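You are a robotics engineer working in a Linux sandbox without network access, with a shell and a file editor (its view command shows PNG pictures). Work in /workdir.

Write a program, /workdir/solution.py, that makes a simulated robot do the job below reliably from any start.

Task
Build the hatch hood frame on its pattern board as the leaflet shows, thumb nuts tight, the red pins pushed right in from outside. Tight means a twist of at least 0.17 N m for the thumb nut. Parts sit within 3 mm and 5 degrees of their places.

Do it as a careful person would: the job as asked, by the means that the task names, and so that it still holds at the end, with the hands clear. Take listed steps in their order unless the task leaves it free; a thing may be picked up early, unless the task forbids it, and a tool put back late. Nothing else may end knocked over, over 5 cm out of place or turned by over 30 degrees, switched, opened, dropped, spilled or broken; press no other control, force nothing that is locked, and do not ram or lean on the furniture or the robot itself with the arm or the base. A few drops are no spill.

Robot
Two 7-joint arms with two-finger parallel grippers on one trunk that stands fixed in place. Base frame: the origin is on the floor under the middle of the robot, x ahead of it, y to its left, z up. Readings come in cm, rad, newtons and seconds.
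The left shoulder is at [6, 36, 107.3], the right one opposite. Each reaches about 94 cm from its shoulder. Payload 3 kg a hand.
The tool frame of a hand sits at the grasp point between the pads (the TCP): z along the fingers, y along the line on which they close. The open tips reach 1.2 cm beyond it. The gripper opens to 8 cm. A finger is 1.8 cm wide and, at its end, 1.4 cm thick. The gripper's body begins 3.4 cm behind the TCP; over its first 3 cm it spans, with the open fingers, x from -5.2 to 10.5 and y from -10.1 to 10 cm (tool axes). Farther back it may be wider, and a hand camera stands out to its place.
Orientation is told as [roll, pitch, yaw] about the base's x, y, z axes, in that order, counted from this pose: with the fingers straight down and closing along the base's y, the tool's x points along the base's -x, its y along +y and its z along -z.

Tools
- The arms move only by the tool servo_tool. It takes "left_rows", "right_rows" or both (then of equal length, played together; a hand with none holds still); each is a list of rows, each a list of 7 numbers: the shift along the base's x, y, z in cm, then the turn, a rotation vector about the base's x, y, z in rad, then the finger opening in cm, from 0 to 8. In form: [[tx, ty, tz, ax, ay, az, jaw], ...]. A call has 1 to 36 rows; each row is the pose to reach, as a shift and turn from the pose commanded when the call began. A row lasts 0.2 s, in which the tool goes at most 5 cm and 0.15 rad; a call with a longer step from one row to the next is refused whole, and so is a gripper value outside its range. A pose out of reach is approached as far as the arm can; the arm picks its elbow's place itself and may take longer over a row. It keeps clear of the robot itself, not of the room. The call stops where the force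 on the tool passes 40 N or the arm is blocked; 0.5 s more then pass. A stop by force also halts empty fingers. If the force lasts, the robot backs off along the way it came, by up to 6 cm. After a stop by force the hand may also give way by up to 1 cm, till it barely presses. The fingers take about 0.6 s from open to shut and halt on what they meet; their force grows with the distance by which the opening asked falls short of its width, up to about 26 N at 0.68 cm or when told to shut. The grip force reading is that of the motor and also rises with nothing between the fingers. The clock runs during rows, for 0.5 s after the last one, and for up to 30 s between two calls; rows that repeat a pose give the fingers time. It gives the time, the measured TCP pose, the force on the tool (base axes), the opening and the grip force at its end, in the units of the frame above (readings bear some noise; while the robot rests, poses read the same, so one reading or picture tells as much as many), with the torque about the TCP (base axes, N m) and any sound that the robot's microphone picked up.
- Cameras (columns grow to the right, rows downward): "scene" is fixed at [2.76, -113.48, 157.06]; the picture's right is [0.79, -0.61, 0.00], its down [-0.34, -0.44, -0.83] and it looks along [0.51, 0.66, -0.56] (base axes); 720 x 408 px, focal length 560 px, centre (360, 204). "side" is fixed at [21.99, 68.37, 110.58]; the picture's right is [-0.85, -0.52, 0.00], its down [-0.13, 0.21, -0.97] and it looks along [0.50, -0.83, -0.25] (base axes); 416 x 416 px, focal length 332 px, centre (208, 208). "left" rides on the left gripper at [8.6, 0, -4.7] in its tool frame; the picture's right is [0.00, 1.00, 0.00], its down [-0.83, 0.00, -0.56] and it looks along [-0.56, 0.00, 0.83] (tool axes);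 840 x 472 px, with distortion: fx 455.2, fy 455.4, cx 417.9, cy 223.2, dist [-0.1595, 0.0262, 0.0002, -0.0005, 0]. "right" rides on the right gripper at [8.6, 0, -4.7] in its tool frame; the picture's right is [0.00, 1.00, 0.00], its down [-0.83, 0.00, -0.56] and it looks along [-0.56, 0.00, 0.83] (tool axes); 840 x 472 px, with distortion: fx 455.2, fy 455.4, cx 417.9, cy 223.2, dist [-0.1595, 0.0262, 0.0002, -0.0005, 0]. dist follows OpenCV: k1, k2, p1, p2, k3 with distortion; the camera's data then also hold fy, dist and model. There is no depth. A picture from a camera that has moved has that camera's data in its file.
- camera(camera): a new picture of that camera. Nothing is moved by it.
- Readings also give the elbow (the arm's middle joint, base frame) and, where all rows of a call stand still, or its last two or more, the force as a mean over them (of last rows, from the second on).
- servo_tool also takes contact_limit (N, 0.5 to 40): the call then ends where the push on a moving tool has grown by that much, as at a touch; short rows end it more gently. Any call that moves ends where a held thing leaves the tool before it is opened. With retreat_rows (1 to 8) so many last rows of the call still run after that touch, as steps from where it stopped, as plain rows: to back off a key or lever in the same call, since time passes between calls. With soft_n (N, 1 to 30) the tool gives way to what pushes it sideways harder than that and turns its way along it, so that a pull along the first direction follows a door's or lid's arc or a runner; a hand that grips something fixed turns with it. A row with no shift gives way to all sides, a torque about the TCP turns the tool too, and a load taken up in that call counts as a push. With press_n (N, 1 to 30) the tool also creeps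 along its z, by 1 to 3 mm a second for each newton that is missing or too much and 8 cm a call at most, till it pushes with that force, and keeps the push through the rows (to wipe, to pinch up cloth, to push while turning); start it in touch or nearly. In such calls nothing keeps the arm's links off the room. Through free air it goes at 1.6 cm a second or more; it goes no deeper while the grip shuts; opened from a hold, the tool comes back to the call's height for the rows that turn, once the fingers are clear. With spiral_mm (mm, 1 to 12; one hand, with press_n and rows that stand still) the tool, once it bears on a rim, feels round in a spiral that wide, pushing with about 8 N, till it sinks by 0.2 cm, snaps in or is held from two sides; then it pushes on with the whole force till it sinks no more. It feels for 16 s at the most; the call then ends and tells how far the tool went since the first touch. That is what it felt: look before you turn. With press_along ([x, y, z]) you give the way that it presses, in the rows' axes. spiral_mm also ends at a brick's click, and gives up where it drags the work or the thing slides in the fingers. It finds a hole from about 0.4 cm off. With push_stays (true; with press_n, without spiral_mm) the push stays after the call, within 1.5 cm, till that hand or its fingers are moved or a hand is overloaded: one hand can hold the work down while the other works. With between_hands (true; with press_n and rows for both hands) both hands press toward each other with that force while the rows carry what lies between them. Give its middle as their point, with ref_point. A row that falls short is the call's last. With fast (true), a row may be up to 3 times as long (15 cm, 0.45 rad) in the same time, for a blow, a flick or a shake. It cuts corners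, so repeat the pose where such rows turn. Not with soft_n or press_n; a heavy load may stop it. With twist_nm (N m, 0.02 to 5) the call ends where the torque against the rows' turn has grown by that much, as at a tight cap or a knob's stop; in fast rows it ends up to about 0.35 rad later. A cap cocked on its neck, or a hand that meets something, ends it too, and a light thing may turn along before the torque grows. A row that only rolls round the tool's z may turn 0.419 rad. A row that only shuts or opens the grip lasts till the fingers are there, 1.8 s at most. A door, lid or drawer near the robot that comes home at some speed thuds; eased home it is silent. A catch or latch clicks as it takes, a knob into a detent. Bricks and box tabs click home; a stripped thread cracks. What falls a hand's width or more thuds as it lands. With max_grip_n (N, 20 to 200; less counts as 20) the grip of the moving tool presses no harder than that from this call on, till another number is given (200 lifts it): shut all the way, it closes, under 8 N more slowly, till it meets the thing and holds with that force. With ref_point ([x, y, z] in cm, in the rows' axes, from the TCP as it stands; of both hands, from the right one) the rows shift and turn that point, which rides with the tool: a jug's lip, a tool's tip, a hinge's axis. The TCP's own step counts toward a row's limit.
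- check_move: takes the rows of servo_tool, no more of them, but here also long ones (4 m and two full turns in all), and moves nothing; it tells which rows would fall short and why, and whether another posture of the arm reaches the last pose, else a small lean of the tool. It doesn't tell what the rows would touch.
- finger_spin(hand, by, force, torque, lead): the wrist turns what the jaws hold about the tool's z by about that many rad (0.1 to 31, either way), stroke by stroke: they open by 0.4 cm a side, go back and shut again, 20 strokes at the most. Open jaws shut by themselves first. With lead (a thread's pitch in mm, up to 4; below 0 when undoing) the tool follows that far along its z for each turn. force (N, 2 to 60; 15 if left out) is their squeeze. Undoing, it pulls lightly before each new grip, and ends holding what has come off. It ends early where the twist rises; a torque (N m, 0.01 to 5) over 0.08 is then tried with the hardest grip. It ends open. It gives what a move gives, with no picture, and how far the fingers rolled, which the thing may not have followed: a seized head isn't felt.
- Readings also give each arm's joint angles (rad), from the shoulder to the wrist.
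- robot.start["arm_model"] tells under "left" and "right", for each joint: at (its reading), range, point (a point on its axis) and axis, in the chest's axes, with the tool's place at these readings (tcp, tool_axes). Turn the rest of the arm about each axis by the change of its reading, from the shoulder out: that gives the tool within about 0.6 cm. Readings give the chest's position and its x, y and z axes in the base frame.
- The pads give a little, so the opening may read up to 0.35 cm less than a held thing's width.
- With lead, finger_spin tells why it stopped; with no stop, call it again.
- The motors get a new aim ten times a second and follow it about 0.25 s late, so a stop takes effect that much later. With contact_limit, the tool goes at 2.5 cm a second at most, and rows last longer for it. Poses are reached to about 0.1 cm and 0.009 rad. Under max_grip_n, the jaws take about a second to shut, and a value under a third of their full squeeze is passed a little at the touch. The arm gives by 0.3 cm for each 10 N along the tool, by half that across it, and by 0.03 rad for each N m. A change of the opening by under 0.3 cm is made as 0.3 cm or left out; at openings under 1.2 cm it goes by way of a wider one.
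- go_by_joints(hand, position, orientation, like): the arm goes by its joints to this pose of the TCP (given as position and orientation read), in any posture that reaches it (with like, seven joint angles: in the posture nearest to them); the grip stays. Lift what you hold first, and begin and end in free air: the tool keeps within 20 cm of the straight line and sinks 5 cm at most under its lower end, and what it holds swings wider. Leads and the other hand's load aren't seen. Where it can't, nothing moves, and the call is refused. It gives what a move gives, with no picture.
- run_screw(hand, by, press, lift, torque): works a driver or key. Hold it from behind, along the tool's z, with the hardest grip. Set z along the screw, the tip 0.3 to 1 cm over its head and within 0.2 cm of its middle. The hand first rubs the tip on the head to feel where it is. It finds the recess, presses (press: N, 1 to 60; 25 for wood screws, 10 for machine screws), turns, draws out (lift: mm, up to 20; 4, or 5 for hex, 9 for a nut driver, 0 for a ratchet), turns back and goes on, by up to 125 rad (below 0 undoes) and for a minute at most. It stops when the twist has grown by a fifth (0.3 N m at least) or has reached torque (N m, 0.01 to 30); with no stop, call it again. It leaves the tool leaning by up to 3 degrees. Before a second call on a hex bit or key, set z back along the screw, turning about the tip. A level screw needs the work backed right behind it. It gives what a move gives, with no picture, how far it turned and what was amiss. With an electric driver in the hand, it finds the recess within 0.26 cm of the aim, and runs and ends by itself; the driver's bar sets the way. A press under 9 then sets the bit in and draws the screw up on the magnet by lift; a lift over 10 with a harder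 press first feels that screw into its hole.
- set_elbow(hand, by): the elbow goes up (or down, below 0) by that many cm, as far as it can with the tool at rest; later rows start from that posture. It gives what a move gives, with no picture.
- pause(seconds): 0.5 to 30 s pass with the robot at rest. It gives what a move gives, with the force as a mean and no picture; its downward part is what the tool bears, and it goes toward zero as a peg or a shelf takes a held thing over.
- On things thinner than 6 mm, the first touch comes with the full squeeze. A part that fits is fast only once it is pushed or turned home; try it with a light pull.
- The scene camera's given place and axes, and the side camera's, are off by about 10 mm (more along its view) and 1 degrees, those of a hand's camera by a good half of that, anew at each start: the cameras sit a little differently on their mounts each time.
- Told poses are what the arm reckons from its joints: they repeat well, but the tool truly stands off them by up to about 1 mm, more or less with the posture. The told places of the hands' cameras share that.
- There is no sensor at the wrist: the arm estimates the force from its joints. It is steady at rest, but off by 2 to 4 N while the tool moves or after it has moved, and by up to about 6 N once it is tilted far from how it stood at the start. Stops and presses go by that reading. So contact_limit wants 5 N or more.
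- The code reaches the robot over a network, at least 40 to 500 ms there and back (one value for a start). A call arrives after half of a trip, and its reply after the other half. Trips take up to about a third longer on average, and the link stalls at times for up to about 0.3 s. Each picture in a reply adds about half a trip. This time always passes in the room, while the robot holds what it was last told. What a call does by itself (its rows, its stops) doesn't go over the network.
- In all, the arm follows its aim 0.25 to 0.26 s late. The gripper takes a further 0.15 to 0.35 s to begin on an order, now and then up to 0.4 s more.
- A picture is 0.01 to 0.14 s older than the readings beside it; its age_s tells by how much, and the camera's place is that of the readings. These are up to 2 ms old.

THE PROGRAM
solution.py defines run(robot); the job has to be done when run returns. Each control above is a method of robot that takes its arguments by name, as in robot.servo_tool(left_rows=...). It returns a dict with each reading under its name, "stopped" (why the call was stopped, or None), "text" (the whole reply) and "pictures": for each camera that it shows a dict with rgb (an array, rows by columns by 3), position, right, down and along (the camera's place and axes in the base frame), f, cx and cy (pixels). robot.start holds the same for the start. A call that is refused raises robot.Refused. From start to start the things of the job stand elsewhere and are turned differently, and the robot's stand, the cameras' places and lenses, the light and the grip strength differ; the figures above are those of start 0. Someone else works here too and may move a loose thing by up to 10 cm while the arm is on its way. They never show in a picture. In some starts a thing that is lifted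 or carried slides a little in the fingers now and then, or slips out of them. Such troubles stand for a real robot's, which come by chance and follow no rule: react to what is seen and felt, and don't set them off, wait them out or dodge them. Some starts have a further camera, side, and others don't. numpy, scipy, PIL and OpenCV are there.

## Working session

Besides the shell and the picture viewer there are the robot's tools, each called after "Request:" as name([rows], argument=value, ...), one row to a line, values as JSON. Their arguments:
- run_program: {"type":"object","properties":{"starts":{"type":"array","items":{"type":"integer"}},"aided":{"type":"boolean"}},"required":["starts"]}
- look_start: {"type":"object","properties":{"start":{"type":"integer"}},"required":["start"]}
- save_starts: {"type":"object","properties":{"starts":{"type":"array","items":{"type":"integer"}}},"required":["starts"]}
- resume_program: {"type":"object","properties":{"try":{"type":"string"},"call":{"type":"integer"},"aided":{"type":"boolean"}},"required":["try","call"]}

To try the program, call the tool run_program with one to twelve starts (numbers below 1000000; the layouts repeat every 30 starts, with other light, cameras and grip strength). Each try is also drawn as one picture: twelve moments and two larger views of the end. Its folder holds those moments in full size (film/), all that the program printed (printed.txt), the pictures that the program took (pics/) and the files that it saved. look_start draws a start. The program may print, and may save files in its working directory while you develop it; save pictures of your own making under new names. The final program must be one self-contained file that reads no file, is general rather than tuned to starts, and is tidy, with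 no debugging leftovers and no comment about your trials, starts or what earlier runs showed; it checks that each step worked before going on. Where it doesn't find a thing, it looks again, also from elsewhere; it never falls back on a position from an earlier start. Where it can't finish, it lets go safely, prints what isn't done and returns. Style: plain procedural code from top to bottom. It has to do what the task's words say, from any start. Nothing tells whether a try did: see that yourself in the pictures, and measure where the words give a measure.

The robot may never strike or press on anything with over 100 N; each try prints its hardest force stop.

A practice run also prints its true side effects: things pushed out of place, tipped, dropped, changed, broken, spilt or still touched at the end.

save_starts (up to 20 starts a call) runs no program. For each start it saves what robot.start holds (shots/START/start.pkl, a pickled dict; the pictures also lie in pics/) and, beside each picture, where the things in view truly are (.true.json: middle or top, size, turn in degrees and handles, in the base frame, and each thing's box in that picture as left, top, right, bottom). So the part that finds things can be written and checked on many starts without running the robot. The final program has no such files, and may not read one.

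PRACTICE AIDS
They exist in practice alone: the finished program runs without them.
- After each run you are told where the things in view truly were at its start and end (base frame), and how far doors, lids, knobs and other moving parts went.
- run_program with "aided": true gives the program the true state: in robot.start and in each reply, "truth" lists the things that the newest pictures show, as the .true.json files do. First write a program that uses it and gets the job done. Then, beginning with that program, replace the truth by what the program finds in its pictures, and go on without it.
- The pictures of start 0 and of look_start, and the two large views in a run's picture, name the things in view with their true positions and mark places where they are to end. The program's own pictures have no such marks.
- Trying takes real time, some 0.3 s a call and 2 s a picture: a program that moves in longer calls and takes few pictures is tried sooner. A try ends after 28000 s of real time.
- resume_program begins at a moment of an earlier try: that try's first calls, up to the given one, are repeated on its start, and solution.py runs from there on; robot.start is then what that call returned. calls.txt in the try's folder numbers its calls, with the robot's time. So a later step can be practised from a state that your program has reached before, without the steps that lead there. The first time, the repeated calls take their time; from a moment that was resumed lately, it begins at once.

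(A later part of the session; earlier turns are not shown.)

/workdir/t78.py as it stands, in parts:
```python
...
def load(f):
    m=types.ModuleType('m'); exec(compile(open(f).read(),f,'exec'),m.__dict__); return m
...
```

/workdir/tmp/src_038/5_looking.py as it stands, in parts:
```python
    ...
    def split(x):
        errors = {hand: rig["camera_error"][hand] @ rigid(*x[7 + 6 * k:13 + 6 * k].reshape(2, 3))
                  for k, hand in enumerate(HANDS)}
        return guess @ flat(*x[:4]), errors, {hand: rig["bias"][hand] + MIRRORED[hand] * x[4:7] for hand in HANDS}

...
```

View /workdir/runs/038_start19/film/11_479s.png

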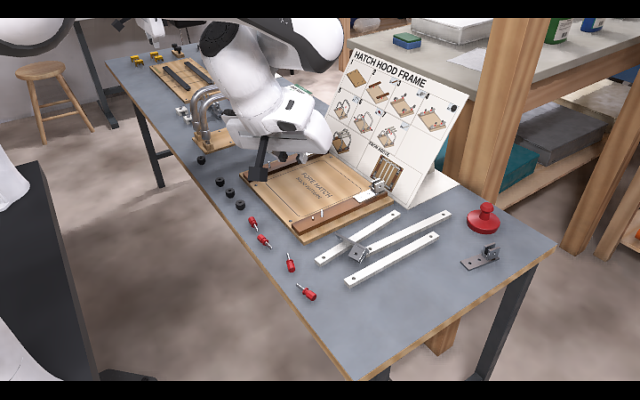

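```bash
cd /workdir && export OMP_NUM_THREADS=1 && python - <<'E'
import pickle
L=pickle.load(open('runs/038_start19/log.pkl','rb'))
for i,x in list(enumerate(L))[-11:]:
    t=x[2]['text'].split('\n')
    print(i,x[0],x[2]['stopped'],[l for l in t if not l.startswith(('left_','chest','right_wrist','right_ft','right_grasp','right_mean'))]); print('--')
E
cat src/3_arms.py
```

```text
200 servo_tool None ['time_s: 451.4', 'right_position: [54.41, -52.9, 78.71]', 'right_orientation: [0.005, 0.696, -2.681]', 'right_finger_gap: 1.91', 'right_joint angles: [-0.454, 0.449, 0.07, 2.325, 1.822, 0.489, 0.553]', 'right_elbow: [25.19, -44.79, 132.19]', "right joints allow a turn about the tool's z of: [1.571, -4.189]"]
--
201 servo_tool None ['time_s: 455.3', 'right_position: [54.34, -59.88, 91.72]', 'right_orientation: [0.005, 0.696, -2.682]', 'right_finger_gap: 1.91', 'right_joint angles: [-0.487, 0.161, -0.047, 2.368, 1.302, 0.595, 1.031]', 'right_elbow: [17.48, -42.48, 137.2]', "right joints allow a turn about the tool's z of: [1.047, -4.538]"]
--
202 servo_tool None ['time_s: 462.1', 'right_position: [64.17, -24.3, 93.59]', 'right_orientation: [-0.363, -0.588, 0.789]', 'right_finger_gap: 2.41', 'right_joint angles: [0.398, 0.318, -0.03, 2.098, 2.046, -0.119, -2.391]', 'right_elbow: [22.41, -29.41, 134.72]', "right joints allow a turn about the tool's z of: [5.236, -1.571]", 'heard: thud']
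--
203 pause None ['time_s: 463.7', 'right_position: [64.16, -24.25, 93.61]', 'right_orientation: [-0.361, -0.59, 0.787]', 'right_finger_gap: 2.41', 'right_joint angles: [0.4, 0.318, -0.031, 2.098, 2.047, -0.119, -2.389]', 'right_elbow: [22.41, -29.42, 134.81]']
--
204 servo_tool None ['time_s: 465.3', 'right_position: [64.16, -24.25, 93.61]', 'right_orientation: [-0.361, -0.59, 0.787]', 'right_finger_gap: 0.0', 'right_joint angles: [0.4, 0.318, -0.031, 2.098, 2.047, -0.119, -2.389]', 'right_elbow: [22.41, -29.42, 134.81]', "right joints allow a turn about the tool's z of: [5.236, -1.571]"]
--
205 servo_tool None ['time_s: 466.9', 'right_position: [64.16, -24.25, 93.61]', 'right_orientation: [-0.361, -0.59, 0.787]', 'right_finger_gap: 3.1', 'right_joint angles: [0.4, 0.318, -0.031, 2.098, 2.047, -0.119, -2.389]', 'right_elbow: [22.41, -29.42, 134.81]', "right joints allow a turn about the tool's z of: [5.236, -1.571]"]
--
206 servo_tool None ['time_s: 468.4', 'right_position: [61.39, -24.75, 97.11]', 'right_orientation: [-0.361, -0.59, 0.787]', 'right_finger_gap: 3.1', 'right_joint angles: [-0.054, 0.199, 0.464, 2.21, 1.911, -0.215, -2.293]', 'right_elbow: [19.69, -33.0, 136.8]', "right joints allow a turn about the tool's z of: [5.236, -5.934]"]
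--
207 servo_tool None ['time_s: 472.3', 'right_position: [62.0, -24.69, 97.03]', 'right_orientation: [-0.192, -0.391, 0.639]', 'right_finger_gap: 3.1', 'right_joint angles: [-0.026, 0.405, 0.323, 1.761, 2.85, -0.578, -3.286]', 'right_elbow: [25.69, -33.9, 133.3]', 'right hand out of reach, approached as far as the arm can: row 4 (row 4: joint 5, 6 at its end (1 is at the shoulder); short by 0.3 cm and 0.087 rad)', "right joints allow a turn about the tool's z of: [5.236, -0.349]"]
--
208 servo_tool None ['time_s: 474.7', 'right_position: [62.0, -24.73, 96.93]', 'right_orientation: [-0.192, -0.391, 0.639]', 'right_finger_gap: 3.1', 'right_joint angles: [-0.028, 0.405, 0.325, 1.763, 2.847, -0.576, -3.285]', 'right_elbow: [25.7, -33.88, 133.2]', 'right hand out of reach, approached as far as the arm can: row 1 (row 1: joint 5, 6 at its end (1 is at the shoulder); short by 0.3 cm and 0.087 rad)', "right joints allow a turn about the tool's z of: [5.236, -0.349]"]
--
209 servo_tool None ['time_s: 477.3', 'right_position: [61.94, -24.81, 96.84]', 'right_orientation: [-0.192, -0.391, 0.628]', 'right_finger_gap: 3.1', 'right_joint angles: [-0.023, 0.403, 0.319, 1.768, 2.843, -0.572, -3.271]', 'right_elbow: [25.68, -33.9, 133.32]', 'right hand out of reach, approached as far as the arm can: row 1 (row 1: joint 5, 6 at its end (1 is at the shoulder); short by 0.3 cm and 0.087 rad)', "right joints allow a turn about the tool's z of: [5.236, -0.349]"]
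--
210 servo_tool None ['time_s: 478.5', 'right_position: [61.77, -25.91, 96.75]', 'right_orientation: [-0.184, -0.388, 0.609]', 'right_finger_gap: 3.1', 'right_joint angles: [-0.054, 0.398, 0.328, 1.778, 2.855, -0.572, -3.283]', 'right_elbow: [25.59, -34.41, 133.41]', 'right hand out of reach, approached as far as the arm can: row 1 (row 1: joint 5, 6 at its end (1 is at the shoulder); short by 2.2 cm and 0.052 rad)', "right joints allow a turn about the tool's z of: [5.236, -0.349]"]
--


# ---------------------------------------------------------------- the arms

MIRRORED = {"right": 1, "left": -1}
SHOULDERS = {"right": np.array([6.0, -36.0, 107.3]), "left": np.array([6.0, 36.0, 107.3])}
UPPER_ARM, FOREARM, FOREARM_KINK, WRIST_BACK, WRIST_OFFSET = 32.66, 39.28, 0.212, 20.7, 8.8
LONGEST_SPAN = 71.4
ROLL_MIDDLE, ROLL_RANGE = {"right": 0.785, "left": -0.785}, 2.86
FINGERS_DOWN = rigid(turn=pi * Y)
CAMERA = frame((8.6, 0, -4.75), (-0.5624, 0, 0.8269)) @ flat(0, 0, 0, pi / 2)
CAMERA_SOLIDS = [rod_solid((2.8, 0, -9.3), (8.6, 0, -6.9), 0.7),
                 (CAMERA @ rigid(-1.05 * Z), np.array([1.5, 1.45, 1.15]), False)]
HAND_SOLIDS = {hand: [box_solid((-2.2, 2.2), (-10.1, 10.1), (-6.5, -3.4)),
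                      box_solid((-3.2, 3.2), (-10.2, 10.2), (-10.8, -6.5)),
                      box_solid((-5.2, -2.2), (-1.7, 1.7), (-8.1, -4.5)),
                      box_solid((-1, 1), (0, 13 * side), (-11.3, -9.5)),
                      box_solid((-2.5, 2.5), (0, -8.8 * side), (-15.5, -10.8)),
                      rod_solid((0, 0, -10.8), (0, 0, -16), 4.5)]
               for hand, side in MIRRORED.items()}


def hand_pose(position, yaw=0.0, lean=(0, 0, 0)):
    """A hand that points down with this yaw, and is then leaned by a turn about a level axis."""
    return rigid(position, lean) @ flat(0, 0, 0, yaw) @ FINGERS_DOWN


def posture(hand, pose):
    """How the arm stands with its forearm untwisted: elbow, wrist frame, span, roll of the hand, bend of the wrist."""
    shoulder, fingers = SHOULDERS[hand], pose[:3, 2]
    to_flange = pose[:3, 3] - WRIST_BACK * fingers - shoulder
    out = unit(to_flange - fingers * (to_flange @ fingers))
    wrist = shoulder + to_flange - WRIST_OFFSET * out
    span, line = norm(wrist - shoulder), unit(wrist - shoulder)
    along = max(-UPPER_ARM, min((span ** 2 + UPPER_ARM ** 2 - FOREARM ** 2) / (2 * span), UPPER_ARM))
    elbow = shoulder + along * line - np.sqrt(UPPER_ARM ** 2 - along ** 2) * unit(fingers - line * (fingers @ line))
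    roll = ROLL_MIDDLE[hand] + wrap(np.arctan2(-out @ pose[:3, 1], -out @ pose[:3, 0]) - ROLL_MIDDLE[hand])
    bend = np.arctan2((wrist - elbow) @ out, (wrist - elbow) @ fingers) - FOREARM_KINK
    return elbow, frame(wrist, fingers, cross(out, fingers)), span, roll, bend


def reachable(hand, pose, spare=0.0):
    _, wrist, span, roll, bend = posture(hand, pose)
    return (26 < span < LONGEST_SPAN - spare and abs(roll - ROLL_MIDDLE[hand]) < ROLL_RANGE - 0.2 - 0.2 * spare
            and bend > -0.3 and abs(wrist[2, 1]) < 0.88 - 0.1 * spare and wrist[2, 0] > -0.9 and pose[2, 2] < -0.35)


def crampedness(hand, pose):
    """Grows to 1 as the upper arm comes upright, where its joints are apt to spin."""
    return np.clip((15 - norm((posture(hand, pose)[0] - SHOULDERS[hand])[:2])) / 6, 0, 1)


def grown(solids, by):
    return [(at, half + by, is_round) for at, half, is_round in solids]


def finger_solids(opening):
    return [box_solid((-width, width), (s * opening / 2, s * (opening / 2 + thickness)), zs) for s in SIGNS
            for width, thickness, zs in ((0.9, 1.4, (-0.5, 1.2)), (1.0, 2.0, (-1.8, -0.5)), (1.05, 2.6, (-3.4, -1.8)))]


def arm_solids(hand, pose):
    """The solids from the gripper's body up to the elbow."""
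    elbow, wrist, *_ = posture(hand, pose)
    centre, side, back = wrist[:3, 3], MIRRORED[hand] * wrist[:3, 1], unit(elbow - wrist[:3, 3])
    housing = box_solid((-13.2, 0), (-4.6, 4.6), (-8.2, 5.1))
    return [(pose @ at, half, is_round) for at, half, is_round in HAND_SOLIDS[hand] + CAMERA_SOLIDS] + [
        (wrist @ housing[0], *housing[1:]), rod_solid(centre - 5.6 * side, centre + 12.5 * side, 5.4),
        rod_solid(centre + 8.5 * side, centre + 5 * side + 20 * back, 4.2), rod_solid(centre + 14 * back, elbow, 6.5)]


def gap(solids, points, limit=3.0):
    """The least distance from the points to the solids, if under the limit; below zero for a point inside."""
    centres = np.array([at[:3, 3] for at, _, _ in solids])
    radii = np.array([norm(half) for _, half, _ in solids]) + limit
    if len(points):
        low, high = (centres - radii[:, None]).min(0), (centres + radii[:, None]).max(0)
        points = points[cv2.inRange(points[None], low, high)[0] > 0]
    near = (points ** 2).sum(1) - 2 * centres @ points.T < (radii ** 2 - (centres ** 2).sum(1))[:, None]
    for (at, half, is_round), mask in zip(solids, near):
        if mask.any():
            local = np.abs((points[mask] - at[:3, 3]) @ at[:3, :3])
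            if is_round:
                local[:, 0], local[:, 1] = np.hypot(local[:, 0], local[:, 1]), -9
            beyond = local - half
            limit = min(limit, (norm(np.maximum(beyond, 0), axis=1) + np.minimum(beyond.max(1), 0)).min())
    return limit


def lowest(solids):
    return min(at[2, 3] - (np.hypot(*at[2, :2]) * half[0] + abs(at[2, 2]) * half[2] if is_round
                           else np.abs(at[2, :3]) @ half) for at, half, is_round in solids)


def yaw_and_lean(hand, pose):
    """The arguments of hand_pose for this pose, with the yaw counted within the range of the wrist."""
    axis = cross(-Z, pose[:3, 2])
    lean = unit(axis) * np.arctan2(norm(axis), -pose[2, 2])
    yaw = yaw_of(rigid(turn=-lean) @ pose @ FINGERS_DOWN)
    x, y, _ = pose[:3, 3] - SHOULDERS[hand]
    expected = np.arctan2(y, x) + posture(hand, pose)[3]
    return expected + wrap(yaw - expected), lean


def between(hand, start, end, step, turn):
    """Poses from start, which is left out, to end, at most step and turn apart."""
    (yaw0, lean0), (yaw1, lean1) = yaw_and_lean(hand, start), yaw_and_lean(hand, end)
    count = int(max(distance(start, end) / step, (abs(yaw1 - yaw0) + norm(lean1 - lean0)) / turn)) + 1
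    return [hand_pose(start[:3, 3] + t * (end[:3, 3] - start[:3, 3]), yaw0 + t * (yaw1 - yaw0),
                      lean0 + t * (lean1 - lean0)) for t in np.arange(1, count + 1) / count]
```

```bash
cd /workdir && export OMP_NUM_THREADS=1 && python - <<'E'
import pickle,glob,numpy as np
for d in sorted(glob.glob('runs/03[5-8]_start*')):
    try: L=pickle.load(open(d+'/log.pkl','rb'))
    except Exception as e: print(d,'nolog'); continue
    ends=[(i,[l for l in x[2]['text'].split('\n') if 'out of reach' in l][0][50:140]) for i,x in enumerate(L) if isinstance(x[2],dict) and 'out of reach' in x[2].get('text','')]
    j5=max(abs(x[2][h+'_joint angles'][4]) for x in L for h in('left','right') if isinstance(x[2],dict) and h+'_joint angles' in x[2])
    j6=min(x[2][h+'_joint angles'][5] for x in L for h in('left','right') if isinstance(x[2],dict) and h+'_joint angles' in x[2])
    print(d,len(L),'j5max %.2f j6min %.2f'%(j5,j6),'gbj',sum(x[0]=='go_by_joints' for x in L),ends[:3])
E
```

```text
runs/035_start42 691 j5max 1.09 j6min 0.30 gbj 0 [(18, 'arm can: row 1'), (26, 'rm can: row 1'), (30, 'rm can: row 1')]
runs/036_start1 445 j5max 2.23 j6min -0.20 gbj 0 [(13, 'arm can: row 1'), (140, 'rm can: row 1'), (142, 'arm can: row 1')]
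runs/036_start11 1189 j5max 1.28 j6min -0.17 gbj 0 [(13, 'arm can: row 1'), (125, 'arm can: row 1'), (129, 'arm can: row 1')]
runs/036_start13 587 j5max 1.20 j6min -0.18 gbj 0 [(55, 'arm can: row 1'), (85, 'rm can: row 1'), (153, 'rm can: row 1')]
runs/036_start16 1047 j5max 1.05 j6min -0.14 gbj 0 [(13, 'arm can: row 1'), (56, 'arm can: row 1'), (63, 'arm can: row 1')]
runs/036_start17 496 j5max 1.38 j6min -0.15 gbj 0 [(13, 'arm can: row 1'), (56, 'arm can: row 1'), (63, 'arm can: row 1')]
runs/036_start20 619 j5max 1.73 j6min -0.19 gbj 0 [(26, 'rm can: row 1'), (68, 'arm can: row 1'), (75, 'arm can: row 1')]
runs/036_start23 1086 j5max 1.19 j6min -0.16 gbj 0 [(55, 'arm can: row 1'), (62, 'arm can: row 1'), (65, 'arm can: row 1')]
runs/036_start26 652 j5max 2.05 j6min -0.14 gbj 0 [(92, 'rm can: row 1'), (116, 'arm can: row 1'), (130, 'arm can: row 1')]
runs/036_start29 616 j5max 1.13 j6min -0.19 gbj 0 [(55, 'arm can: row 1'), (62, 'arm can: row 1'), (87, 'arm can: row 1')]
runs/036_start3 679 j5max 1.46 j6min -0.14 gbj 0 [(62, 'rm can: row 1'), (68, 'arm can: row 1'), (142, 'arm can: row 1')]
runs/036_start5 665 j5max 1.78 j6min -0.24 gbj 0 [(55, 'arm can: row 1'), (76, 'rm can: row 1'), (111, 'arm can: row 1')]
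runs/036_start8 747 j5max 1.52 j6min -0.24 gbj 0 [(15, 'arm can: row 1'), (23, 'rm can: row 1'), (85, 'arm can: row 1')]
runs/037_start51 911 j5max 1.25 j6min -0.16 gbj 0 [(55, 'arm can: row 1'), (110, 'arm can: row 1'), (118, 'rm can: row 1')]
runs/037_start52 927 j5max 0.96 j6min -0.15 gbj 0 [(26, 'rm can: row 1'), (56, 'arm can: row 1'), (63, 'arm can: row 1')]
runs/037_start53 949 j5max 1.88 j6min -0.14 gbj 0 [(55, 'arm can: row 1'), (62, 'arm can: row 1'), (130, 'rm can: row 1')]
runs/037_start54 882 j5max 1.26 j6min -0.16 gbj 0 [(55, 'arm can: row 1'), (62, 'arm can: row 1'), (65, 'arm can: row 1')]
runs/037_start55 935 j5max 1.00 j6min -0.17 gbj 0 [(102, 'arm can: row 1'), (111, 'rm can: row 1'), (115, 'rm can: row 1')]
runs/037_start56 944 j5max 1.10 j6min -0.19 gbj 0 [(13, 'arm can: row 1'), (95, 'rm can: row 1'), (115, 'arm can: row 1')]
runs/037_start57 905 j5max 1.06 j6min -0.16 gbj 0 [(77, 'rm can: row 1'), (106, 'rm can: row 1'), (148, 'rm can: row 1')]
runs/037_start58 852 j5max 1.34 j6min -0.17 gbj 0 [(55, 'arm can: row 1'), (62, 'arm can: row 1'), (65, 'arm can: row 1')]
runs/037_start59 929 j5max 1.35 j6min -0.17 gbj 0 [(13, 'arm can: row 1'), (16, 'arm can: row 1'), (130, 'rm can: row 1')]
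runs/037_start60 884 j5max 1.68 j6min -0.16 gbj 0 [(11, 'arm can: row 1'), (23, 'rm can: row 1'), (40, 'rm can: row 1')]
runs/037_start61 886 j5max 1.02 j6min -0.18 gbj 0 [(55, 'arm can: row 1'), (121, 'rm can: row 1'), (123, 'arm can: row 1')]
runs/037_start62 933 j5max 1.27 j6min -0.16 gbj 0 [(75, 'rm can: row 1'), (121, 'rm can: row 1'), (129, 'arm can: row 1')]
runs/038_start10 1054 j5max 1.36 j6min -0.23 gbj 0 [(55, 'arm can: row 1'), (62, 'arm can: row 1'), (65, 'arm can: row 1')]
runs/038_start12 1179 j5max 1.28 j6min -0.18 gbj 0 [(55, 'arm can: row 1'), (86, 'arm can: row 1'), (93, 'arm can: row 1')]
runs/038_start14 775 j5max 1.22 j6min -0.19 gbj 0 [(13, 'arm can: row 1'), (56, 'arm can: row 1'), (63, 'arm can: row 1')]
runs/038_start15 1223 j5max 1.22 j6min -0.22 gbj 0 [(55, 'arm can: row 1'), (62, 'arm can: row 1'), (77, 'rm can: row 1')]
runs/038_start18 885 j5max 1.59 j6min -0.20 gbj 0 [(55, 'arm can: row 1'), (62, 'arm can: row 1'), (65, 'arm can: row 1')]
runs/038_start19 211 j5max 2.85 j6min -0.58 gbj 0 [(55, 'arm can: row 1'), (145, 'arm can: row 1'), (195, 'arm can: row 1')]
runs/038_start2 1144 j5max 1.25 j6min -0.15 gbj 0 [(131, 'rm can: row 1'), (139, 'arm can: row 1'), (143, 'arm can: row 1')]
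runs/038_start21 762 j5max 1.66 j6min -0.20 gbj 0 [(55, 'arm can: row 1'), (62, 'arm can: row 1'), (65, 'arm can: row 1')]
runs/038_start4 1112 j5max 1.08 j6min -0.18 gbj 0 [(114, 'arm can: row 1'), (128, 'rm can: row 1'), (130, 'arm can: row 1')]
runs/038_start6 462 j5max 1.13 j6min -0.18 gbj 0 [(71, 'arm can: row 1'), (105, 'rm can: row 1'), (122, 'arm can: row 1')]
runs/038_start7 1207 j5max 1.24 j6min -0.15 gbj 0 [(55, 'arm can: row 1'), (62, 'arm can: row 1'), (65, 'arm can: row 1')]
runs/038_start9 1125 j5max 1.16 j6min -0.24 gbj 0 [(61, 'arm can: row 1'), (139, 'rm can: row 1'), (163, 'rm can: row 1')]
```

```bash
cd /workdir && for s in 6 15 18; do echo "=== $s"; grep -E '=====plan|TROUBLE|found|CRASH|CHAOS|!!' runs/038_start$s/notes.txt | tail -26 | cut -c1-200; done
```

```text
=== 6
 293    903 p101 found mount 0.429 [ 93.891 -21.887  83.658  -2.992   1.507   0.168]
 293    903 p101 =====plan mount -1 -1 right right [-0.4    0.     0.25   3.142 -0.729  0.   ] from [ 93.891 -21.887  83.658  -2.992   1.507   0.168] to [ 73.807 -13.894  77.192  -0.003   0.284   1.57
 300    944 p102 TROUBLE the fingers missed the mount
 309    987 p106 found mount 0.381 [ 93.945 -21.898  83.664  -2.776   1.544   0.379]
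 317   1060 p110 found mount 0.466 [ 86.594 -21.926  80.028   0.009   0.455   0.009]
 317   1060 p110 =====plan mount -1 -1 right right [ 4.429 -0.     2.464  3.142 -1.029  0.   ] from [ 86.594 -21.926  80.028   0.009   0.455   0.009] to [73.81  -9.772 75.408  0.     0.     1.57 ] Fal
 319   1092 p111 TROUBLE the mount is not where it was
 328   1141 p115 found mount 0.304 [ 87.964 -21.806  77.84   -1.387  -0.311   0.256]
 338   1222 p119 found mount 0.302 [ 78.935 -34.961  76.479  -1.88    0.083   0.374]
 377   1362 p137 found mount 0.352 [ 93.866 -21.915  83.186  -2.924   1.508   0.233]
 377   1362 p137 =====plan mount -1 -1 right right [-0.4    0.     0.25   3.142  0.712  3.142] from [ 93.866 -21.915  83.186  -2.924   1.508   0.233] to [73.812 -9.894 77.186 -0.004  0.282  1.569] Fal
 384   1403 p138 TROUBLE the fingers missed the mount
 393   1451 p142 found mount 0.362 [ 89.56  -18.471  76.865  -1.027   0.     -1.574]
 401   1531 p146 found mount 0.4 [ 94.249 -21.898  82.882  -2.127   1.552   1.029]
 401   1531 p146 =====plan mount -1 -1 right right [-0.801 -0.     0.549  3.142 -0.929  0.   ] from [ 94.249 -21.898  82.882  -2.127   1.552   1.029] to [ 73.808 -13.896  76.847  -0.004   0.231   1.56
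 408   1576 p147 TROUBLE the fingers missed the mount
 417   1616 p151 found mount 0.421 [ 94.853 -21.835  82.691  -0.069   1.504   3.087]
 417   1616 p151 =====plan mount -1 -1 right pluck [-0.763 -0.011  1.125  3.124  0.808  3.136] from [ 94.853 -21.835  82.691  -0.069   1.504   3.087] to [ 73.804 -11.085  82.078  -0.069   1.504   2.29
 424   1661 p152 TROUBLE the fingers missed the mount
 433   1709 p156 found mount 0.353 [ 89.75  -18.989  76.633  -1.049   0.064  -1.526]
 441   1787 p160 found mount 0.404 [ 94.753 -20.241  74.759  -0.035  -0.466  -3.076]
 441   1787 p160 =====plan mount -1 -1 right right [ 5.951 -0.     2.496  3.142 -0.988  3.142] from [ 94.753 -20.241  74.76   -0.035  -0.466  -3.076] to [73.815 -4.372 75.286  0.     0.    -1.572] Fal
 443   1819 p161 TROUBLE the mount is not where it was
 452   1869 p165 found mount 0.353 [ 89.544 -18.985  76.804  -0.996   0.013  -1.569]
 460   1948 p169 found mount 0.597 [ 78.81  -34.805  76.631  -2.126  -0.004   0.359]
 460   1948 p169 CRASH Traceback (most recent call last):
=== 15
1150   2907 p239 !! servo_tool stopped in row 2 (right hand): the force on the tool changed by as much as was asked; the commanded pose now l []
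1151   2910 p239 TROUBLE something is in the way to the batten
1161   2939 p243 found batten 0.928 [ 73.585 -33.278  74.05   -0.003   0.      3.033]
1161   2939 p243 =====plan batten 0 0 right drag [11.8    0.     1.4    3.142  0.     0.4  ] from [ 73.584 -33.28   74.008   0.      0.      3.033] to [ 68.584 -40.78   74.008   0.      0.      3.033]
1165   2969 p244 !! servo_tool stopped in row 4 (right hand): the force on the tool changed by as much as was asked; the commanded pose now l []
1166   2971 p244 !! servo_tool stopped in row 2 (right hand): the force on the tool changed by as much as was asked; the commanded pose now l []
1167   2973 p244 TROUBLE something is in the way to the batten
1176   2998 p248 found batten 0.941 [ 73.582 -33.277  74.064  -0.002  -0.      3.034]
1176   2998 p248 =====plan batten 0 0 right drag [11.8    0.     1.4    3.142  0.     0.4  ] from [ 73.582 -33.278  74.008   0.      0.      3.034] to [ 68.582 -40.778  74.008   0.      0.      3.034]
1180   3027 p249 !! servo_tool stopped in row 4 (right hand): the force on the tool changed by as much as was asked; the commanded pose now l []
1181   3029 p249 !! servo_tool stopped in row 2 (right hand): the force on the tool changed by as much as was asked; the commanded pose now l []
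1182   3031 p249 TROUBLE something is in the way to the batten
1191   3055 p253 found batten 0.945 [ 73.582 -33.278  74.065  -0.002  -0.001   3.034]
1191   3055 p253 =====plan batten 0 0 right drag [11.8    0.     1.4    3.142  0.     0.4  ] from [ 73.582 -33.279  74.008   0.      0.      3.034] to [ 68.582 -40.779  74.008   0.      0.      3.034]
1195   3084 p254 !! servo_tool stopped in row 4 (right hand): the force on the tool changed by as much as was asked; the commanded pose now l []
1196   3085 p254 !! servo_tool stopped in row 2 (right hand): the force on the tool changed by as much as was asked; the commanded pose now l []
1197   3088 p254 TROUBLE something is in the way to the batten
1206   3111 p258 found batten 0.942 [ 73.588 -33.28   74.062  -0.002  -0.      3.034]
1206   3111 p258 =====plan batten 0 0 right drag [11.8    0.     1.4    3.142  0.     0.4  ] from [ 73.588 -33.281  74.008   0.      0.      3.034] to [ 68.588 -40.781  74.008   0.      0.      3.034]
1210   3138 p259 !! servo_tool stopped in row 4 (right hand): the force on the tool changed by as much as was asked; the commanded pose now l []
1211   3140 p259 !! servo_tool stopped in row 2 (right hand): the force on the tool changed by as much as was asked; the commanded pose now l []
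1212   3142 p259 TROUBLE something is in the way to the batten
1221   3165 p263 found batten 0.947 [ 73.583 -33.276  74.062  -0.003   0.      3.034]
1221   3165 p263 CRASH Traceback (most recent call last):
    raise Trouble(f"no way was found to fit a {kind}")
<run_path>.Trouble: no way was found to fit a batten
=== 18
 639   1925 p173 =====plan pin -1 -1 left push [-1.496  0.552  2.329  2.88   0.438  1.331] from [61.403  2.146 74.744  0.     0.     1.318] to [57.939  0.146 74.744  0.     0.     1.318] False
 658   2013 p178 found pin 0.502 [61.402  2.131 74.646 -0.002  0.009  1.32 ]
 658   2013 p178 =====plan pin -1 -1 right push [-1.248  0.705  2.228  2.68  -0.449 -0.606] from [61.403  2.131 74.744  0.     0.     1.32 ] to [57.938  0.131 74.744  0.     0.     1.32 ] False
 679   2104 p183 found pin 0.393 [61.363  2.352 74.811 -0.024 -0.013  1.337]
 679   2104 p183 =====plan pin -1 -1 right push [-1.13   0.589  2.212 -2.705  0.279  2.608] from [61.363  2.352 74.744  0.     0.     1.337] to [57.363  2.352 74.744  0.     0.     1.337] False
 699   2198 p188 found pin 0.394 [61.396  2.212 74.679 -0.008 -0.009  1.327]
 699   2198 p188 =====plan pin -1 -1 right push [-1.224  0.684  2.135 -2.835  0.539  2.258] from [61.396  2.212 74.744  0.     0.     1.327] to [57.396  2.212 74.744  0.     0.     1.327] False
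 719   2288 p193 found pin 0.46 [61.331  2.145 74.767  0.01   0.004  1.326]
 719   2288 p193 =====plan pin -1 -1 right push [-1.162  0.639  2.11   2.971  0.54   1.164] from [61.331  2.145 74.744  0.     0.     1.326] to [57.331  2.145 74.744  0.     0.     1.326] False
 738   2386 p198 found pin 0.351 [61.403  2.308 74.775 -0.02  -0.008  1.326]
 746   2460 p202 found pin 0.455 [61.404  2.281 74.747 -0.024 -0.007  1.33 ]
 746   2460 p202 =====plan pin -1 -1 right push [-1.185  0.681  2.282 -2.809 -0.515 -2.227] from [61.404  2.281 74.744  0.     0.     1.33 ] to [57.94   0.281 74.744  0.     0.     1.33 ] False
 766   2555 p207 found pin 0.454 [61.407  2.119 74.65  -0.012  0.041  1.304]
 766   2555 p207 =====plan pin -1 -1 right push [-0.736  0.702  2.052  2.661 -0.43  -0.521] from [61.407  2.119 74.744  0.     0.     1.304] to [57.943  0.119 74.744  0.     0.     1.304] False
 787   2648 p212 found pin 0.421 [61.397  2.117 74.615 -0.011  0.062  1.309]
 787   2648 p212 =====plan pin -1 -1 right push [-1.121  0.536  2.399  2.689 -0.206 -0.741] from [61.397  2.118 74.744  0.     0.     1.309] to [57.397  2.118 74.744  0.     0.     1.309] False
 809   2762 p217 found pin 0.382 [61.409  2.275 74.724 -0.021 -0.005  1.326]
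 809   2762 p217 =====plan pin -1 -1 right push [-0.661  0.582  2.02  -2.763  0.347  2.495] from [61.409  2.275 74.744  0.     0.     1.326] to [57.945  4.275 74.744  0.     0.     1.326] False
 828   2854 p222 found pin 0.501 [61.462  2.207 74.672 -0.012  0.003  1.324]
 828   2854 p222 =====plan pin -1 -1 right push [-1.24   0.649  2.239 -2.651  0.325  2.77 ] from [61.462  2.207 74.744  0.     0.     1.324] to [57.462  2.207 74.744  0.     0.     1.324] False
 847   2952 p227 found pin 0.39 [61.459  2.21  74.669 -0.009 -0.006  1.329]
 847   2952 p227 =====plan pin -1 -1 left push [-1.141  0.703  2.221 -2.653  0.455  2.729] from [61.459  2.21  74.744  0.     0.     1.329] to [57.459  2.21  74.744  0.     0.     1.329] False
 864   3024 p232 found pin 0.553 [61.463  2.234 74.665 -0.012  0.006  1.324]
 864   3024 p232 =====plan pin -1 -1 right push [-1.231  0.711  2.263  2.745  0.51   0.882] from [61.463  2.234 74.744  0.     0.     1.324] to [57.463  2.234 74.744  0.     0.     1.324] False
 883   3124 p237 found pin 0.387 [61.466  2.194 74.651 -0.003 -0.013  1.325]
 883   3124 p237 CRASH Traceback (most recent call last):
```

```bash
cd /workdir && export OMP_NUM_THREADS=1 && python - <<'E'
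import pickle,glob,numpy as np,collections
C=collections.Counter()
for d in sorted(glob.glob('runs/03[6-8]_start*')):
    L=pickle.load(open(d+'/log.pkl','rb'))
    for i,x in enumerate(L):
        if isinstance(x[2],dict) and 'out of reach' in x[2].get('text',''):
            C[x[0]]+=1
            if x[0]!='set_elbow': print(d,i,[l for l in x[2]['text'].split('\n') if 'out of reach' in l][0][:200])
print(C)
# wrist twist at the ends of calls
for d in sorted(glob.glob('runs/03[6-8]_start*')):
    L=pickle.load(open(d+'/log.pkl','rb'))
    for i,x in enumerate(L):
        for h in('left','right'):
            if isinstance(x[2],dict) and h+'_joint angles' in x[2] and h+'_rows' in x[1] and abs(x[2][h+'_joint angles'][4])>1.62:
                print(d[5:],i,h,x[2][h+'_joint angles'],x[2][h+'_position'],x[2][h+'_orientation'])
E
```

```text
runs/038_start19 207 right hand out of reach, approached as far as the arm can: row 4 (row 4: joint 5, 6 at its end (1 is at the shoulder); short by 0.3 cm and 0.087 rad)
runs/038_start19 208 right hand out of reach, approached as far as the arm can: row 1 (row 1: joint 5, 6 at its end (1 is at the shoulder); short by 0.3 cm and 0.087 rad)
runs/038_start19 209 right hand out of reach, approached as far as the arm can: row 1 (row 1: joint 5, 6 at its end (1 is at the shoulder); short by 0.3 cm and 0.087 rad)
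runs/038_start19 210 right hand out of reach, approached as far as the arm can: row 1 (row 1: joint 5, 6 at its end (1 is at the shoulder); short by 2.2 cm and 0.052 rad)
Counter({'set_elbow': 930, 'servo_tool': 4})
036_start1 292 right [-0.848, 1.187, 1.276, 2.354, -2.227, 1.386, 2.066] [58.12, -17.46, 82.12] [-0.003, -0.754, -0.384]
036_start1 295 right [-0.052, 1.491, 1.347, 0.857, -1.822, 1.653, 1.969] [81.03, -11.63, 85.55] [-0.002, -0.499, -1.178]
036_start20 130 right [0.545, 0.827, -0.152, 1.599, 1.733, -0.009, -2.494] [76.79, -15.31, 84.07] [-0.623, -0.405, 1.372]
036_start26 195 right [0.447, 0.45, -0.054, 1.993, 2.047, -0.082, -2.47] [66.32, -21.13, 90.0] [-0.393, -0.557, 0.917]
036_start5 578 left [0.529, 0.634, -0.08, 1.946, 1.731, 0.407, 0.323] [64.48, 7.92, 80.9] [-0.473, 0.548, 1.32]
036_start5 581 left [0.524, 0.67, -0.073, 1.927, 1.773, 0.408, 0.276] [64.33, 7.92, 79.26] [-0.475, 0.548, 1.32]
036_start5 583 left [0.559, 0.698, -0.052, 1.876, 1.777, 0.361, 0.309] [64.39, 4.93, 79.28] [-0.479, 0.539, 1.318]
036_start5 584 left [0.564, 0.702, -0.051, 1.869, 1.772, 0.342, 0.326] [64.46, 4.66, 79.3] [-0.475, 0.532, 1.33]
036_start5 585 left [0.585, 0.702, -0.079, 1.873, 1.785, 0.37, 0.318] [64.44, 4.7, 79.28] [-0.479, 0.539, 1.319]
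036_start5 587 left [0.583, 0.702, -0.079, 1.874, 1.784, 0.372, 0.318] [64.44, 4.71, 79.27] [-0.479, 0.541, 1.318]
036_start5 588 left [0.565, 0.571, -0.086, 2.002, 1.747, 0.386, 0.326] [62.9, 7.19, 82.65] [-0.479, 0.541, 1.318]
037_start53 729 right [0.042, 0.262, 0.01, 2.436, -1.876, 0.028, -1.215] [52.31, -25.7, 84.54] [-0.002, 0.451, 3.138]
037_start60 617 left [0.567, 0.463, -0.002, 1.957, 1.641, 0.147, -1.803] [65.79, 4.79, 91.98] [0.002, -0.746, -0.784]
037_start60 620 left [0.56, 0.466, 0.002, 1.948, 1.681, 0.152, -1.841] [65.9, 4.76, 91.94] [-0.002, -0.758, -0.78]
038_start19 194 right [-0.492, 0.384, 0.051, 2.398, 1.778, 0.527, 0.555] [51.79, -54.2, 79.89] [0.002, 0.703, -2.686]
038_start19 197 right [-0.483, 0.414, 0.056, 2.375, 1.805, 0.522, 0.536] [52.34, -53.87, 79.07] [0.002, 0.703, -2.684]
038_start19 198 right [-0.457, 0.515, 0.066, 2.293, 1.876, 0.506, 0.485] [54.38, -52.88, 76.4] [0.002, 0.703, -2.684]
038_start19 199 right [-0.456, 0.515, 0.066, 2.293, 1.874, 0.499, 0.487] [54.37, -52.89, 76.41] [0.005, 0.698, -2.682]
038_start19 200 right [-0.454, 0.449, 0.07, 2.325, 1.822, 0.489, 0.553] [54.41, -52.9, 78.71] [0.005, 0.696, -2.681]
038_start19 202 right [0.398, 0.318, -0.03, 2.098, 2.046, -0.119, -2.391] [64.17, -24.3, 93.59] [-0.363, -0.588, 0.789]
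038_start19 204 right [0.4, 0.318, -0.031, 2.098, 2.047, -0.119, -2.389] [64.16, -24.25, 93.61] [-0.361, -0.59, 0.787]
038_start19 205 right [0.4, 0.318, -0.031, 2.098, 2.047, -0.119, -2.389] [64.16, -24.25, 93.61] [-0.361, -0.59, 0.787]
038_start19 206 right [-0.054, 0.199, 0.464, 2.21, 1.911, -0.215, -2.293] [61.39, -24.75, 97.11] [-0.361, -0.59, 0.787]
038_start19 207 right [-0.026, 0.405, 0.323, 1.761, 2.85, -0.578, -3.286] [62.0, -24.69, 97.03] [-0.192, -0.391, 0.639]
038_start19 208 right [-0.028, 0.405, 0.325, 1.763, 2.847, -0.576, -3.285] [62.0, -24.73, 96.93] [-0.192, -0.391, 0.639]
038_start19 209 right [-0.023, 0.403, 0.319, 1.768, 2.843, -0.572, -3.271] [61.94, -24.81, 96.84] [-0.192, -0.391, 0.628]
038_start19 210 right [-0.054, 0.398, 0.328, 1.778, 2.855, -0.572, -3.283] [61.77, -25.91, 96.75] [-0.184, -0.388, 0.609]
038_start21 549 left [0.403, 0.674, 0.086, 1.918, 1.658, 0.276, 0.316] [64.33, 7.81, 79.3] [-0.457, 0.49, 1.325]
038_start21 551 left [0.394, 0.67, 0.086, 1.922, 1.66, 0.29, 0.302] [64.43, 8.05, 79.4] [-0.464, 0.497, 1.313]
```

```bash
cd /workdir && cat src/7_survey.py && ls runs/038_start15/film runs/038_start6/film
```

```text
# ---------------------------------------------------------------- finding things

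KIT = {"weight": 1, "pad": 2, "batten": 3, "mount": 4, "pin": 4, "nut": 4}
LEAST_QUALITY = {"board": 0.35, "rack": 0.3, "weight": 0.2,
                 "bow": 0.25, "pad": 0.22, "batten": 0.35, "mount": 0.3, "pin": 0.25, "nut": 0.18}
GOOD_QUALITY = {"bow": 0.36, "pad": 0.5, "batten": 0.55, "mount": 0.42, "pin": 0.36, "nut": 0.36}
LIFTS = {"pad": 3.3, "bow": 3.3, "nut": 1.1}


def add_thing(kind, pose):
    """A thing also holds the way by which it is lifted, and the poses that are tried first if it is lost."""
    things.append({"kind": kind, "pose": pose, "built": kind == "board", "way": LIFTS.get(kind, 2.3) * Z, "hints": []})


def nearer_hand(point):
    return min(HANDS, key=lambda hand: norm(point - SHOULDERS[hand]))


def find_board():
    """Looks over the bench from high up. Returns the board's rough pose and the view that shows it."""
    for y in (-14, -32, 4):
        move("right", viewpoint((75, y, 75), 38, 0, 0.3 * Y), step=3.5)
        view = look("right")
        area, yaws = ((60, 95), (y - 26, y + 26)), np.arange(-0.3, 0.31, 0.02)
        found = [search(SHAPES["board"], [view], area, height, yaws, 1, 3)[0] for height in (72, 73.5, 75, 76.5, 78)]
        pose, _ = max(found, key=lambda entry: entry[1])
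        pose, quality, _ = fit_pose(SHAPES["board"], [view], pose, [0.5, 0.5, 0.8, 0.015, 0.015, 0.02])
        if quality > LEAST_QUALITY["board"]:
            return flat(*pose[:3, 3], yaw_of(pose)), view
    raise Trouble("the pattern board was not found")


def set_bench(board):
    """Starts the list of things with the board and the leaflet that leans behind it."""
    bench.update(board=board, top=board[2, 3] - BOARD_THICKNESS)
    things.clear()
    add_thing("board", board)
    add_thing("leaflet", board @ flat(14.2, 0, -0.9))


def bench_area(middle=None, size=None):
    """The part of the bench that is searched: all of it, or a square about a point."""
    x, y, _ = bench["board"][:3, 3]
    whole = np.array([(x - 27, x + 31), (y - 54, y + 48)])
    if middle is None:
        return whole
    return np.clip(np.add.outer(middle[:2], (-size, size)), whole[:, :1], whole[:, 1:])


def measure_bench(views):
    """Starts the list of things anew with the board and the rack, and adds views if these don't show them well."""
    for attempt in range(2):
        if attempt:
            views += look_over_bench()
        board, board_quality = calibrate(views, bench["board"])
        note("calibrate", board_quality, p6(board), rig["bias"]["right"])
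        set_bench(board)
        rack_quality, rack = candidates("rack", views, 3)[0]
        note("rack", rack_quality, p6(rack))
        if board_quality > LEAST_QUALITY["board"] and rack_quality > LEAST_QUALITY["rack"]:
            add_thing("rack", rack)
            for s in SIGNS:
                add_thing("bow", rack @ flat(0, s * 3.6, 0.8, pi / 2))
            return
        add_thing("unseen", board)
    raise Trouble("the board or the rack with the bows could not be measured")


def overlaps(kind, pose):
    """Whether a part at this pose would reach into a known thing, or enclose a piece of it."""
    centres = [at[:3, 3] for at, _, _ in solids_besides(None)]
    return gap(solids_of(kind, pose), np.vstack([clouds(), centres])) < -0.2


def add_loose_parts(views):
    for kind, number in KIT.items():
        for quality, pose in candidates(kind, views, 3 * number + 2):
            known = sum(thing["kind"] == kind for thing in things)
            if known < number and quality > LEAST_QUALITY[kind] and not overlaps(kind, pose):
                add_thing(kind, pose)
    bench["covered"] = clouds()[:, :2].min(0), clouds()[:, :2].max(0)
    return [kind for kind, number in KIT.items()
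            if kind != "weight" and sum(thing["kind"] == kind for thing in things) < number]


def views_over(hand, spots):
    """Views of these places on the bench, which are given from the middle of the board."""
    return [view for x, y in spots if (view := observe(hand, transform(bench["board"], (x, y, -1)), (25, 31, 37, 42)))]


def survey():
    """Finds the board, the true places of both cameras, and all parts."""
    high = max(108.0, *(tool(hand)[2, 3] for hand in HANDS))
    for hand in HANDS:
        look(hand)
        move(hand, shifted(tool(hand), (high - tool(hand)[2, 3]) * Z))
    move("left", hand_pose((66, 12, high)), hand_pose((60, 58, high)), step=3.5)
    board, view = find_board()
    set_bench(board)
    add_thing("unseen", board)
    views = [view]
    for hand, side in zip(HANDS, (-1, 1)):
        for spot in ((-5, 4 * side, 0), (-6, 2 * side, 0), (-4, 6 * side, 0), (-7, 0, 0), (-6, 5 * side, 0)):
            own = [view for view in views if view["hand"] == hand]
            views += filter(None, [observe(hand, transform(board, spot), (20, 26), own, 0.3)])
        if hand == "right":
            park(hand)
    views += views_over("left", [(-6, 38), (2, 38)])
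    measure_bench(views)
    views += views_over("left", [(6, 22), (-2, 22), (-16, 26), (-17, 8)])
    park("left")
    views += views_over("right", [(-16, -8), (-16, -24), (-15, -40), (4, -40), (14, -34), (4, -25)])
    measure_bench(views)
    if add_loose_parts(views):
        views += look_over_bench()
        missing = add_loose_parts(views)
        if missing:
            raise Trouble(f"not all parts were found: {', '.join(missing)}")


def look_over_bench():
    """Views of all the bench, each from the hand on that side."""
    views = []
    for hand, ys in zip(HANDS, ((-42, -28, -12), (4, 20, 32))):
        park(OTHER[hand])
        views += views_over(hand, [(x, y) for y in ys for x in (-18, -4, 10)])
    return views


def views_round(spots, reaches, earlier, part):
    """Two new views of the spots from different sides, by the nearer hand if it can take them."""
    views, nearer = [], nearer_hand(np.mean(spots, 0))
    for hand in (nearer, OTHER[nearer]):
        if not views:
            park(OTHER[hand])
            for _ in range(2):
                views += filter(None, [observe(hand, spots, reaches, earlier + views, 0.6, part)])
    return views


def check_neighbours(part, views):
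    """Finds the loose parts round a part anew if they are not where they were, as it may have pushed them."""
    points = transform(part["pose"], CLOUDS[part["kind"]])
    for other in things:
        kind, pose = other["kind"], other["pose"]
        if other is not part and is_loose(other) and gap(solids_of(kind, pose), points, 6) < 6:
            best = [without_known(view, other) for view in nearest_views(views, rigid(middle_of(kind, pose)), 4)]
            _, quality, seen = refined(other, best, pose)
            if quality < GOOD_QUALITY[kind]:
                area = bench_area(middle_of(kind, pose), RADII[kind] + 7)
                quality, seen = likeliest_pose(other, views, area, tilted=False)
            note("neighbour", kind, quality, p6(pose), p6(seen if quality else np.eye(4)))
            if quality > GOOD_QUALITY[kind]:
                other["pose"] = tidied(kind, seen)


def find_again(part):
    """Looks for a part that is not where it was thought to be: first near there, and then ever farther off.

    What is found has to bear a closer look. Returns the hand that took that look.
    """
    kind, radius, last, views = part["kind"], RADII[part["kind"]], part["pose"], []
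    spot = middle_of(kind, last) * (1, 1, 0) + (bench["top"] + 3.5) * Z
    for size, demand in ((12, 1.0), (22, 0.9), (99, 0.8)):
        square = [spot + 0.4 * (size + radius) * np.array([sx, sy, 0]) for sx, sy in CORNERS]
        wide = views_round(square, (25, 31, 37, 42), views, part) if size < 99 else look_over_bench()
        views += [anchor(view, spot) for view in wide]
        quality, pose = likeliest_pose(part, views, bench_area(spot, size + radius))
        if quality > 0.7 * LEAST_QUALITY[kind]:
            part["pose"] = pose
            spots = transform(pose, CLOUDS[kind][np.linspace(0, len(CLOUDS[kind]) - 1, 12).astype(int)])
            close = views_round(spots, 15 + radius + np.array([0, 5, 10, 16]), [], part)
            views += [anchor(view, pose[:3, 3]) for view in close]
            quality, pose = likeliest_pose(part, views, bench_area(middle_of(kind, pose), radius + 3))
            note("found", kind, quality, p6(pose if quality else np.eye(4)))
            if close and quality > demand * GOOD_QUALITY[kind]:
                part["pose"] = tidied(kind, pose)
                check_neighbours(part, views)
                return close[-1]["hand"]
            part["pose"] = last
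    raise Trouble(f"a {kind} was lost")
runs/038_start15/film:
00_0s.png
01_61s.png
02_158s.png
03_269s.png
04_434s.png
05_671s.png
06_1080s.png
07_1359s.png
08_1696s.png
09_2118s.png
10_2614s.png
11_3180s.png

runs/038_start6/film:
00_0s.png
01_46s.png
02_95s.png
03_184s.png
04_275s.png
05_403s.png
06_593s.png
07_823s.png
08_1215s.png
09_1445s.png
10_1703s.png
11_1984s.png
```

```bash
cd /workdir && grep -nE 'CHAOS drop batten' runs/038_start15/notes.txt | cut -c1-150; awk '/CHAOS drop batten/{f=1} f' runs/038_start15/notes.txt | grep -E '=====plan|TROUBLE|found|neighbour|CHAOS|truth|built' | head -50 | cut -c1-260
```

```text
937:1036   2553 p201 CHAOS drop batten 22 [ 71.24 -18.92  97.83]
1036   2553 p201 CHAOS drop batten 22 [ 71.24 -18.92  97.83]
1036   2553 p201 TROUBLE the right hand was stopped on its way
1036   2553 p201 truth [73.6, -33.3, 74.5]/-96.0 [75.5, -37.0, 74.5]/-92.0 [73.0, -30.2, 75.0]/82.0
1047   2580 p205 found batten 0.917 [ 73.593 -33.323  74.069  -0.024   0.002   3.037]
1047   2580 p205 neighbour batten 0.846 [ 75.438 -36.685  74.008   0.      0.      0.006] [ 75.48  -37.093  74.086  -0.006  -0.001  -0.033]
1047   2580 p205 neighbour batten 0 [ 73.663 -32.111  74.008   0.      0.     -0.041] [0. 0. 0. 0. 0. 0.]
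1047   2580 p205 =====plan batten 0 1 right fit [-4.381  0.     1.555  3.142 -0.2    3.142] from [ 75.48  -37.09   74.008   0.      0.     -0.033] to [75.733 -5.495 92.908  0.     0.     3.135] True
1070   2629 p213 built batten True [ 0.011 -0.048 -0.021] [-0.003 -0.006 -0.001]
1070   2629 p213 truth [73.6, -33.3, 74.5]/-96.0 [75.7, -5.4, 93.4]/90.0 [73.0, -30.2, 75.0]/82.0
1070   2629 p213 =====plan batten 0 0 right drag [11.8    0.     1.4    3.142  0.     0.4  ] from [ 73.593 -33.323  74.052  -0.024   0.002   3.037] to [ 71.807 -41.006  74.008   0.      0.      3.141] False
1076   2646 p214 TROUBLE something is in the way to the batten
1076   2646 p214 truth [73.6, -33.3, 74.5]/-96.0 [75.7, -5.4, 93.4]/90.0 [73.3, -30.1, 75.0]/-98.0
1085   2672 p218 found batten 0.94 [ 73.572 -33.274  74.055  -0.005   0.002   3.033]
1085   2672 p218 neighbour batten 0.0 [ 73.663 -32.111  74.008   0.      0.     -0.041] [0. 0. 0. 0. 0. 0.]
1085   2672 p218 =====plan batten 0 0 right drag [11.8    0.     1.4    3.142  0.     0.4  ] from [ 73.57  -33.277  74.008   0.      0.      3.033] to [ 68.57  -40.777  74.008   0.      0.      3.033] False
1091   2690 p219 TROUBLE something is in the way to the batten
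1091   2690 p219 truth [73.6, -33.3, 74.5]/-96.0 [75.7, -5.4, 93.4]/90.0 [73.3, -30.1, 75.0]/-106.0
1100   2714 p223 found batten 0.944 [ 73.583 -33.278  74.068  -0.001   0.      3.034]
1100   2714 p223 neighbour batten 0.005 [ 73.663 -32.111  74.008   0.      0.     -0.041] [ 73.7   -33.36   74.365  -0.     -0.003   3.041]
1100   2714 p223 =====plan batten 0 0 right drag [11.8    0.     1.4    3.142  0.     0.4  ] from [ 73.583 -33.279  74.008   0.      0.      3.034] to [ 68.583 -40.779  74.008   0.      0.      3.034] False
1106   2735 p224 TROUBLE something is in the way to the batten
1106   2735 p224 truth [73.6, -33.3, 74.5]/-96.0 [75.7, -5.4, 93.4]/90.0 [73.4, -30.0, 75.0]/-97.0
1115   2762 p228 found batten 0.934 [ 73.587 -33.277  74.051  -0.003   0.001   3.033]
1115   2762 p228 neighbour batten 0.0 [ 73.663 -32.111  74.008   0.      0.     -0.041] [0. 0. 0. 0. 0. 0.]
1115   2762 p228 =====plan batten 0 0 right drag [11.8    0.     1.4    3.142  0.     0.4  ] from [ 73.586 -33.279  74.008   0.      0.      3.033] to [ 68.586 -40.779  74.008   0.      0.      3.033] False
1121   2797 p229 TROUBLE something is in the way to the batten
1121   2797 p229 truth [73.6, -33.3, 74.5]/-96.0 [75.7, -5.4, 93.4]/90.0 [73.6, -30.0, 75.0]/-97.0
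1130   2824 p233 found batten 0.93 [ 73.589 -33.282  74.059  -0.004   0.001   3.034]
1130   2824 p233 neighbour batten 0.0 [ 73.663 -32.111  74.008   0.      0.     -0.041] [0. 0. 0. 0. 0. 0.]
1130   2824 p233 =====plan batten 0 0 right drag [11.8    0.     1.4    3.142  0.     0.4  ] from [ 73.588 -33.284  74.008   0.      0.      3.034] to [ 68.588 -40.784  74.008   0.      0.      3.034] False
1136   2856 p234 TROUBLE something is in the way to the batten
1136   2856 p234 truth [73.6, -33.3, 74.5]/-96.0 [75.7, -5.4, 93.4]/90.0 [73.7, -29.9, 75.0]/-97.0
1145   2880 p238 found batten 0.943 [ 73.586 -33.276  74.062  -0.005   0.      3.034]
1145   2880 p238 neighbour batten 0.0 [ 73.663 -32.111  74.008   0.      0.     -0.041] [0. 0. 0. 0. 0. 0.]
1145   2880 p238 =====plan batten 0 0 right drag [11.8    0.     1.4    3.142  0.     0.4  ] from [ 73.586 -33.278  74.008   0.      0.      3.034] to [ 68.586 -40.778  74.008   0.      0.      3.034] False
1151   2910 p239 TROUBLE something is in the way to the batten
1151   2910 p239 truth [73.6, -33.3, 74.5]/-96.0 [75.7, -5.4, 93.4]/90.0 [73.8, -29.9, 75.0]/-96.0
1161   2939 p243 found batten 0.928 [ 73.585 -33.278  74.05   -0.003   0.      3.033]
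1161   2939 p243 neighbour batten 0.0 [ 73.663 -32.111  74.008   0.      0.     -0.041] [0. 0. 0. 0. 0. 0.]
1161   2939 p243 =====plan batten 0 0 right drag [11.8    0.     1.4    3.142  0.     0.4  ] from [ 73.584 -33.28   74.008   0.      0.      3.033] to [ 68.584 -40.78   74.008   0.      0.      3.033] False
1167   2973 p244 TROUBLE something is in the way to the batten
1167   2973 p244 truth [73.6, -33.3, 74.5]/-96.0 [75.7, -5.4, 93.4]/90.0 [73.9, -29.9, 75.0]/-116.0
1176   2998 p248 found batten 0.941 [ 73.582 -33.277  74.064  -0.002  -0.      3.034]
1176   2998 p248 neighbour batten 0.0 [ 73.663 -32.111  74.008   0.      0.     -0.041] [0. 0. 0. 0. 0. 0.]
1176   2998 p248 =====plan batten 0 0 right drag [11.8    0.     1.4    3.142  0.     0.4  ] from [ 73.582 -33.278  74.008   0.      0.      3.034] to [ 68.582 -40.778  74.008   0.      0.      3.034] False
1182   3031 p249 TROUBLE something is in the way to the batten
1182   3031 p249 truth [73.6, -33.3, 74.5]/-96.0 [75.7, -5.4, 93.4]/90.0 [74.0, -29.8, 75.0]/-96.0
1191   3055 p253 found batten 0.945 [ 73.582 -33.278  74.065  -0.002  -0.001   3.034]
1191   3055 p253 neighbour batten 0.046 [ 73.663 -32.111  74.008   0.      0.     -0.041] [ 73.722 -33.621  74.396  -0.001  -0.003   3.037]
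1191   3055 p253 =====plan batten 0 0 right drag [11.8    0.     1.4    3.142  0.     0.4  ] from [ 73.582 -33.279  74.008   0.      0.      3.034] to [ 68.582 -40.779  74.008   0.      0.      3.034] False
```

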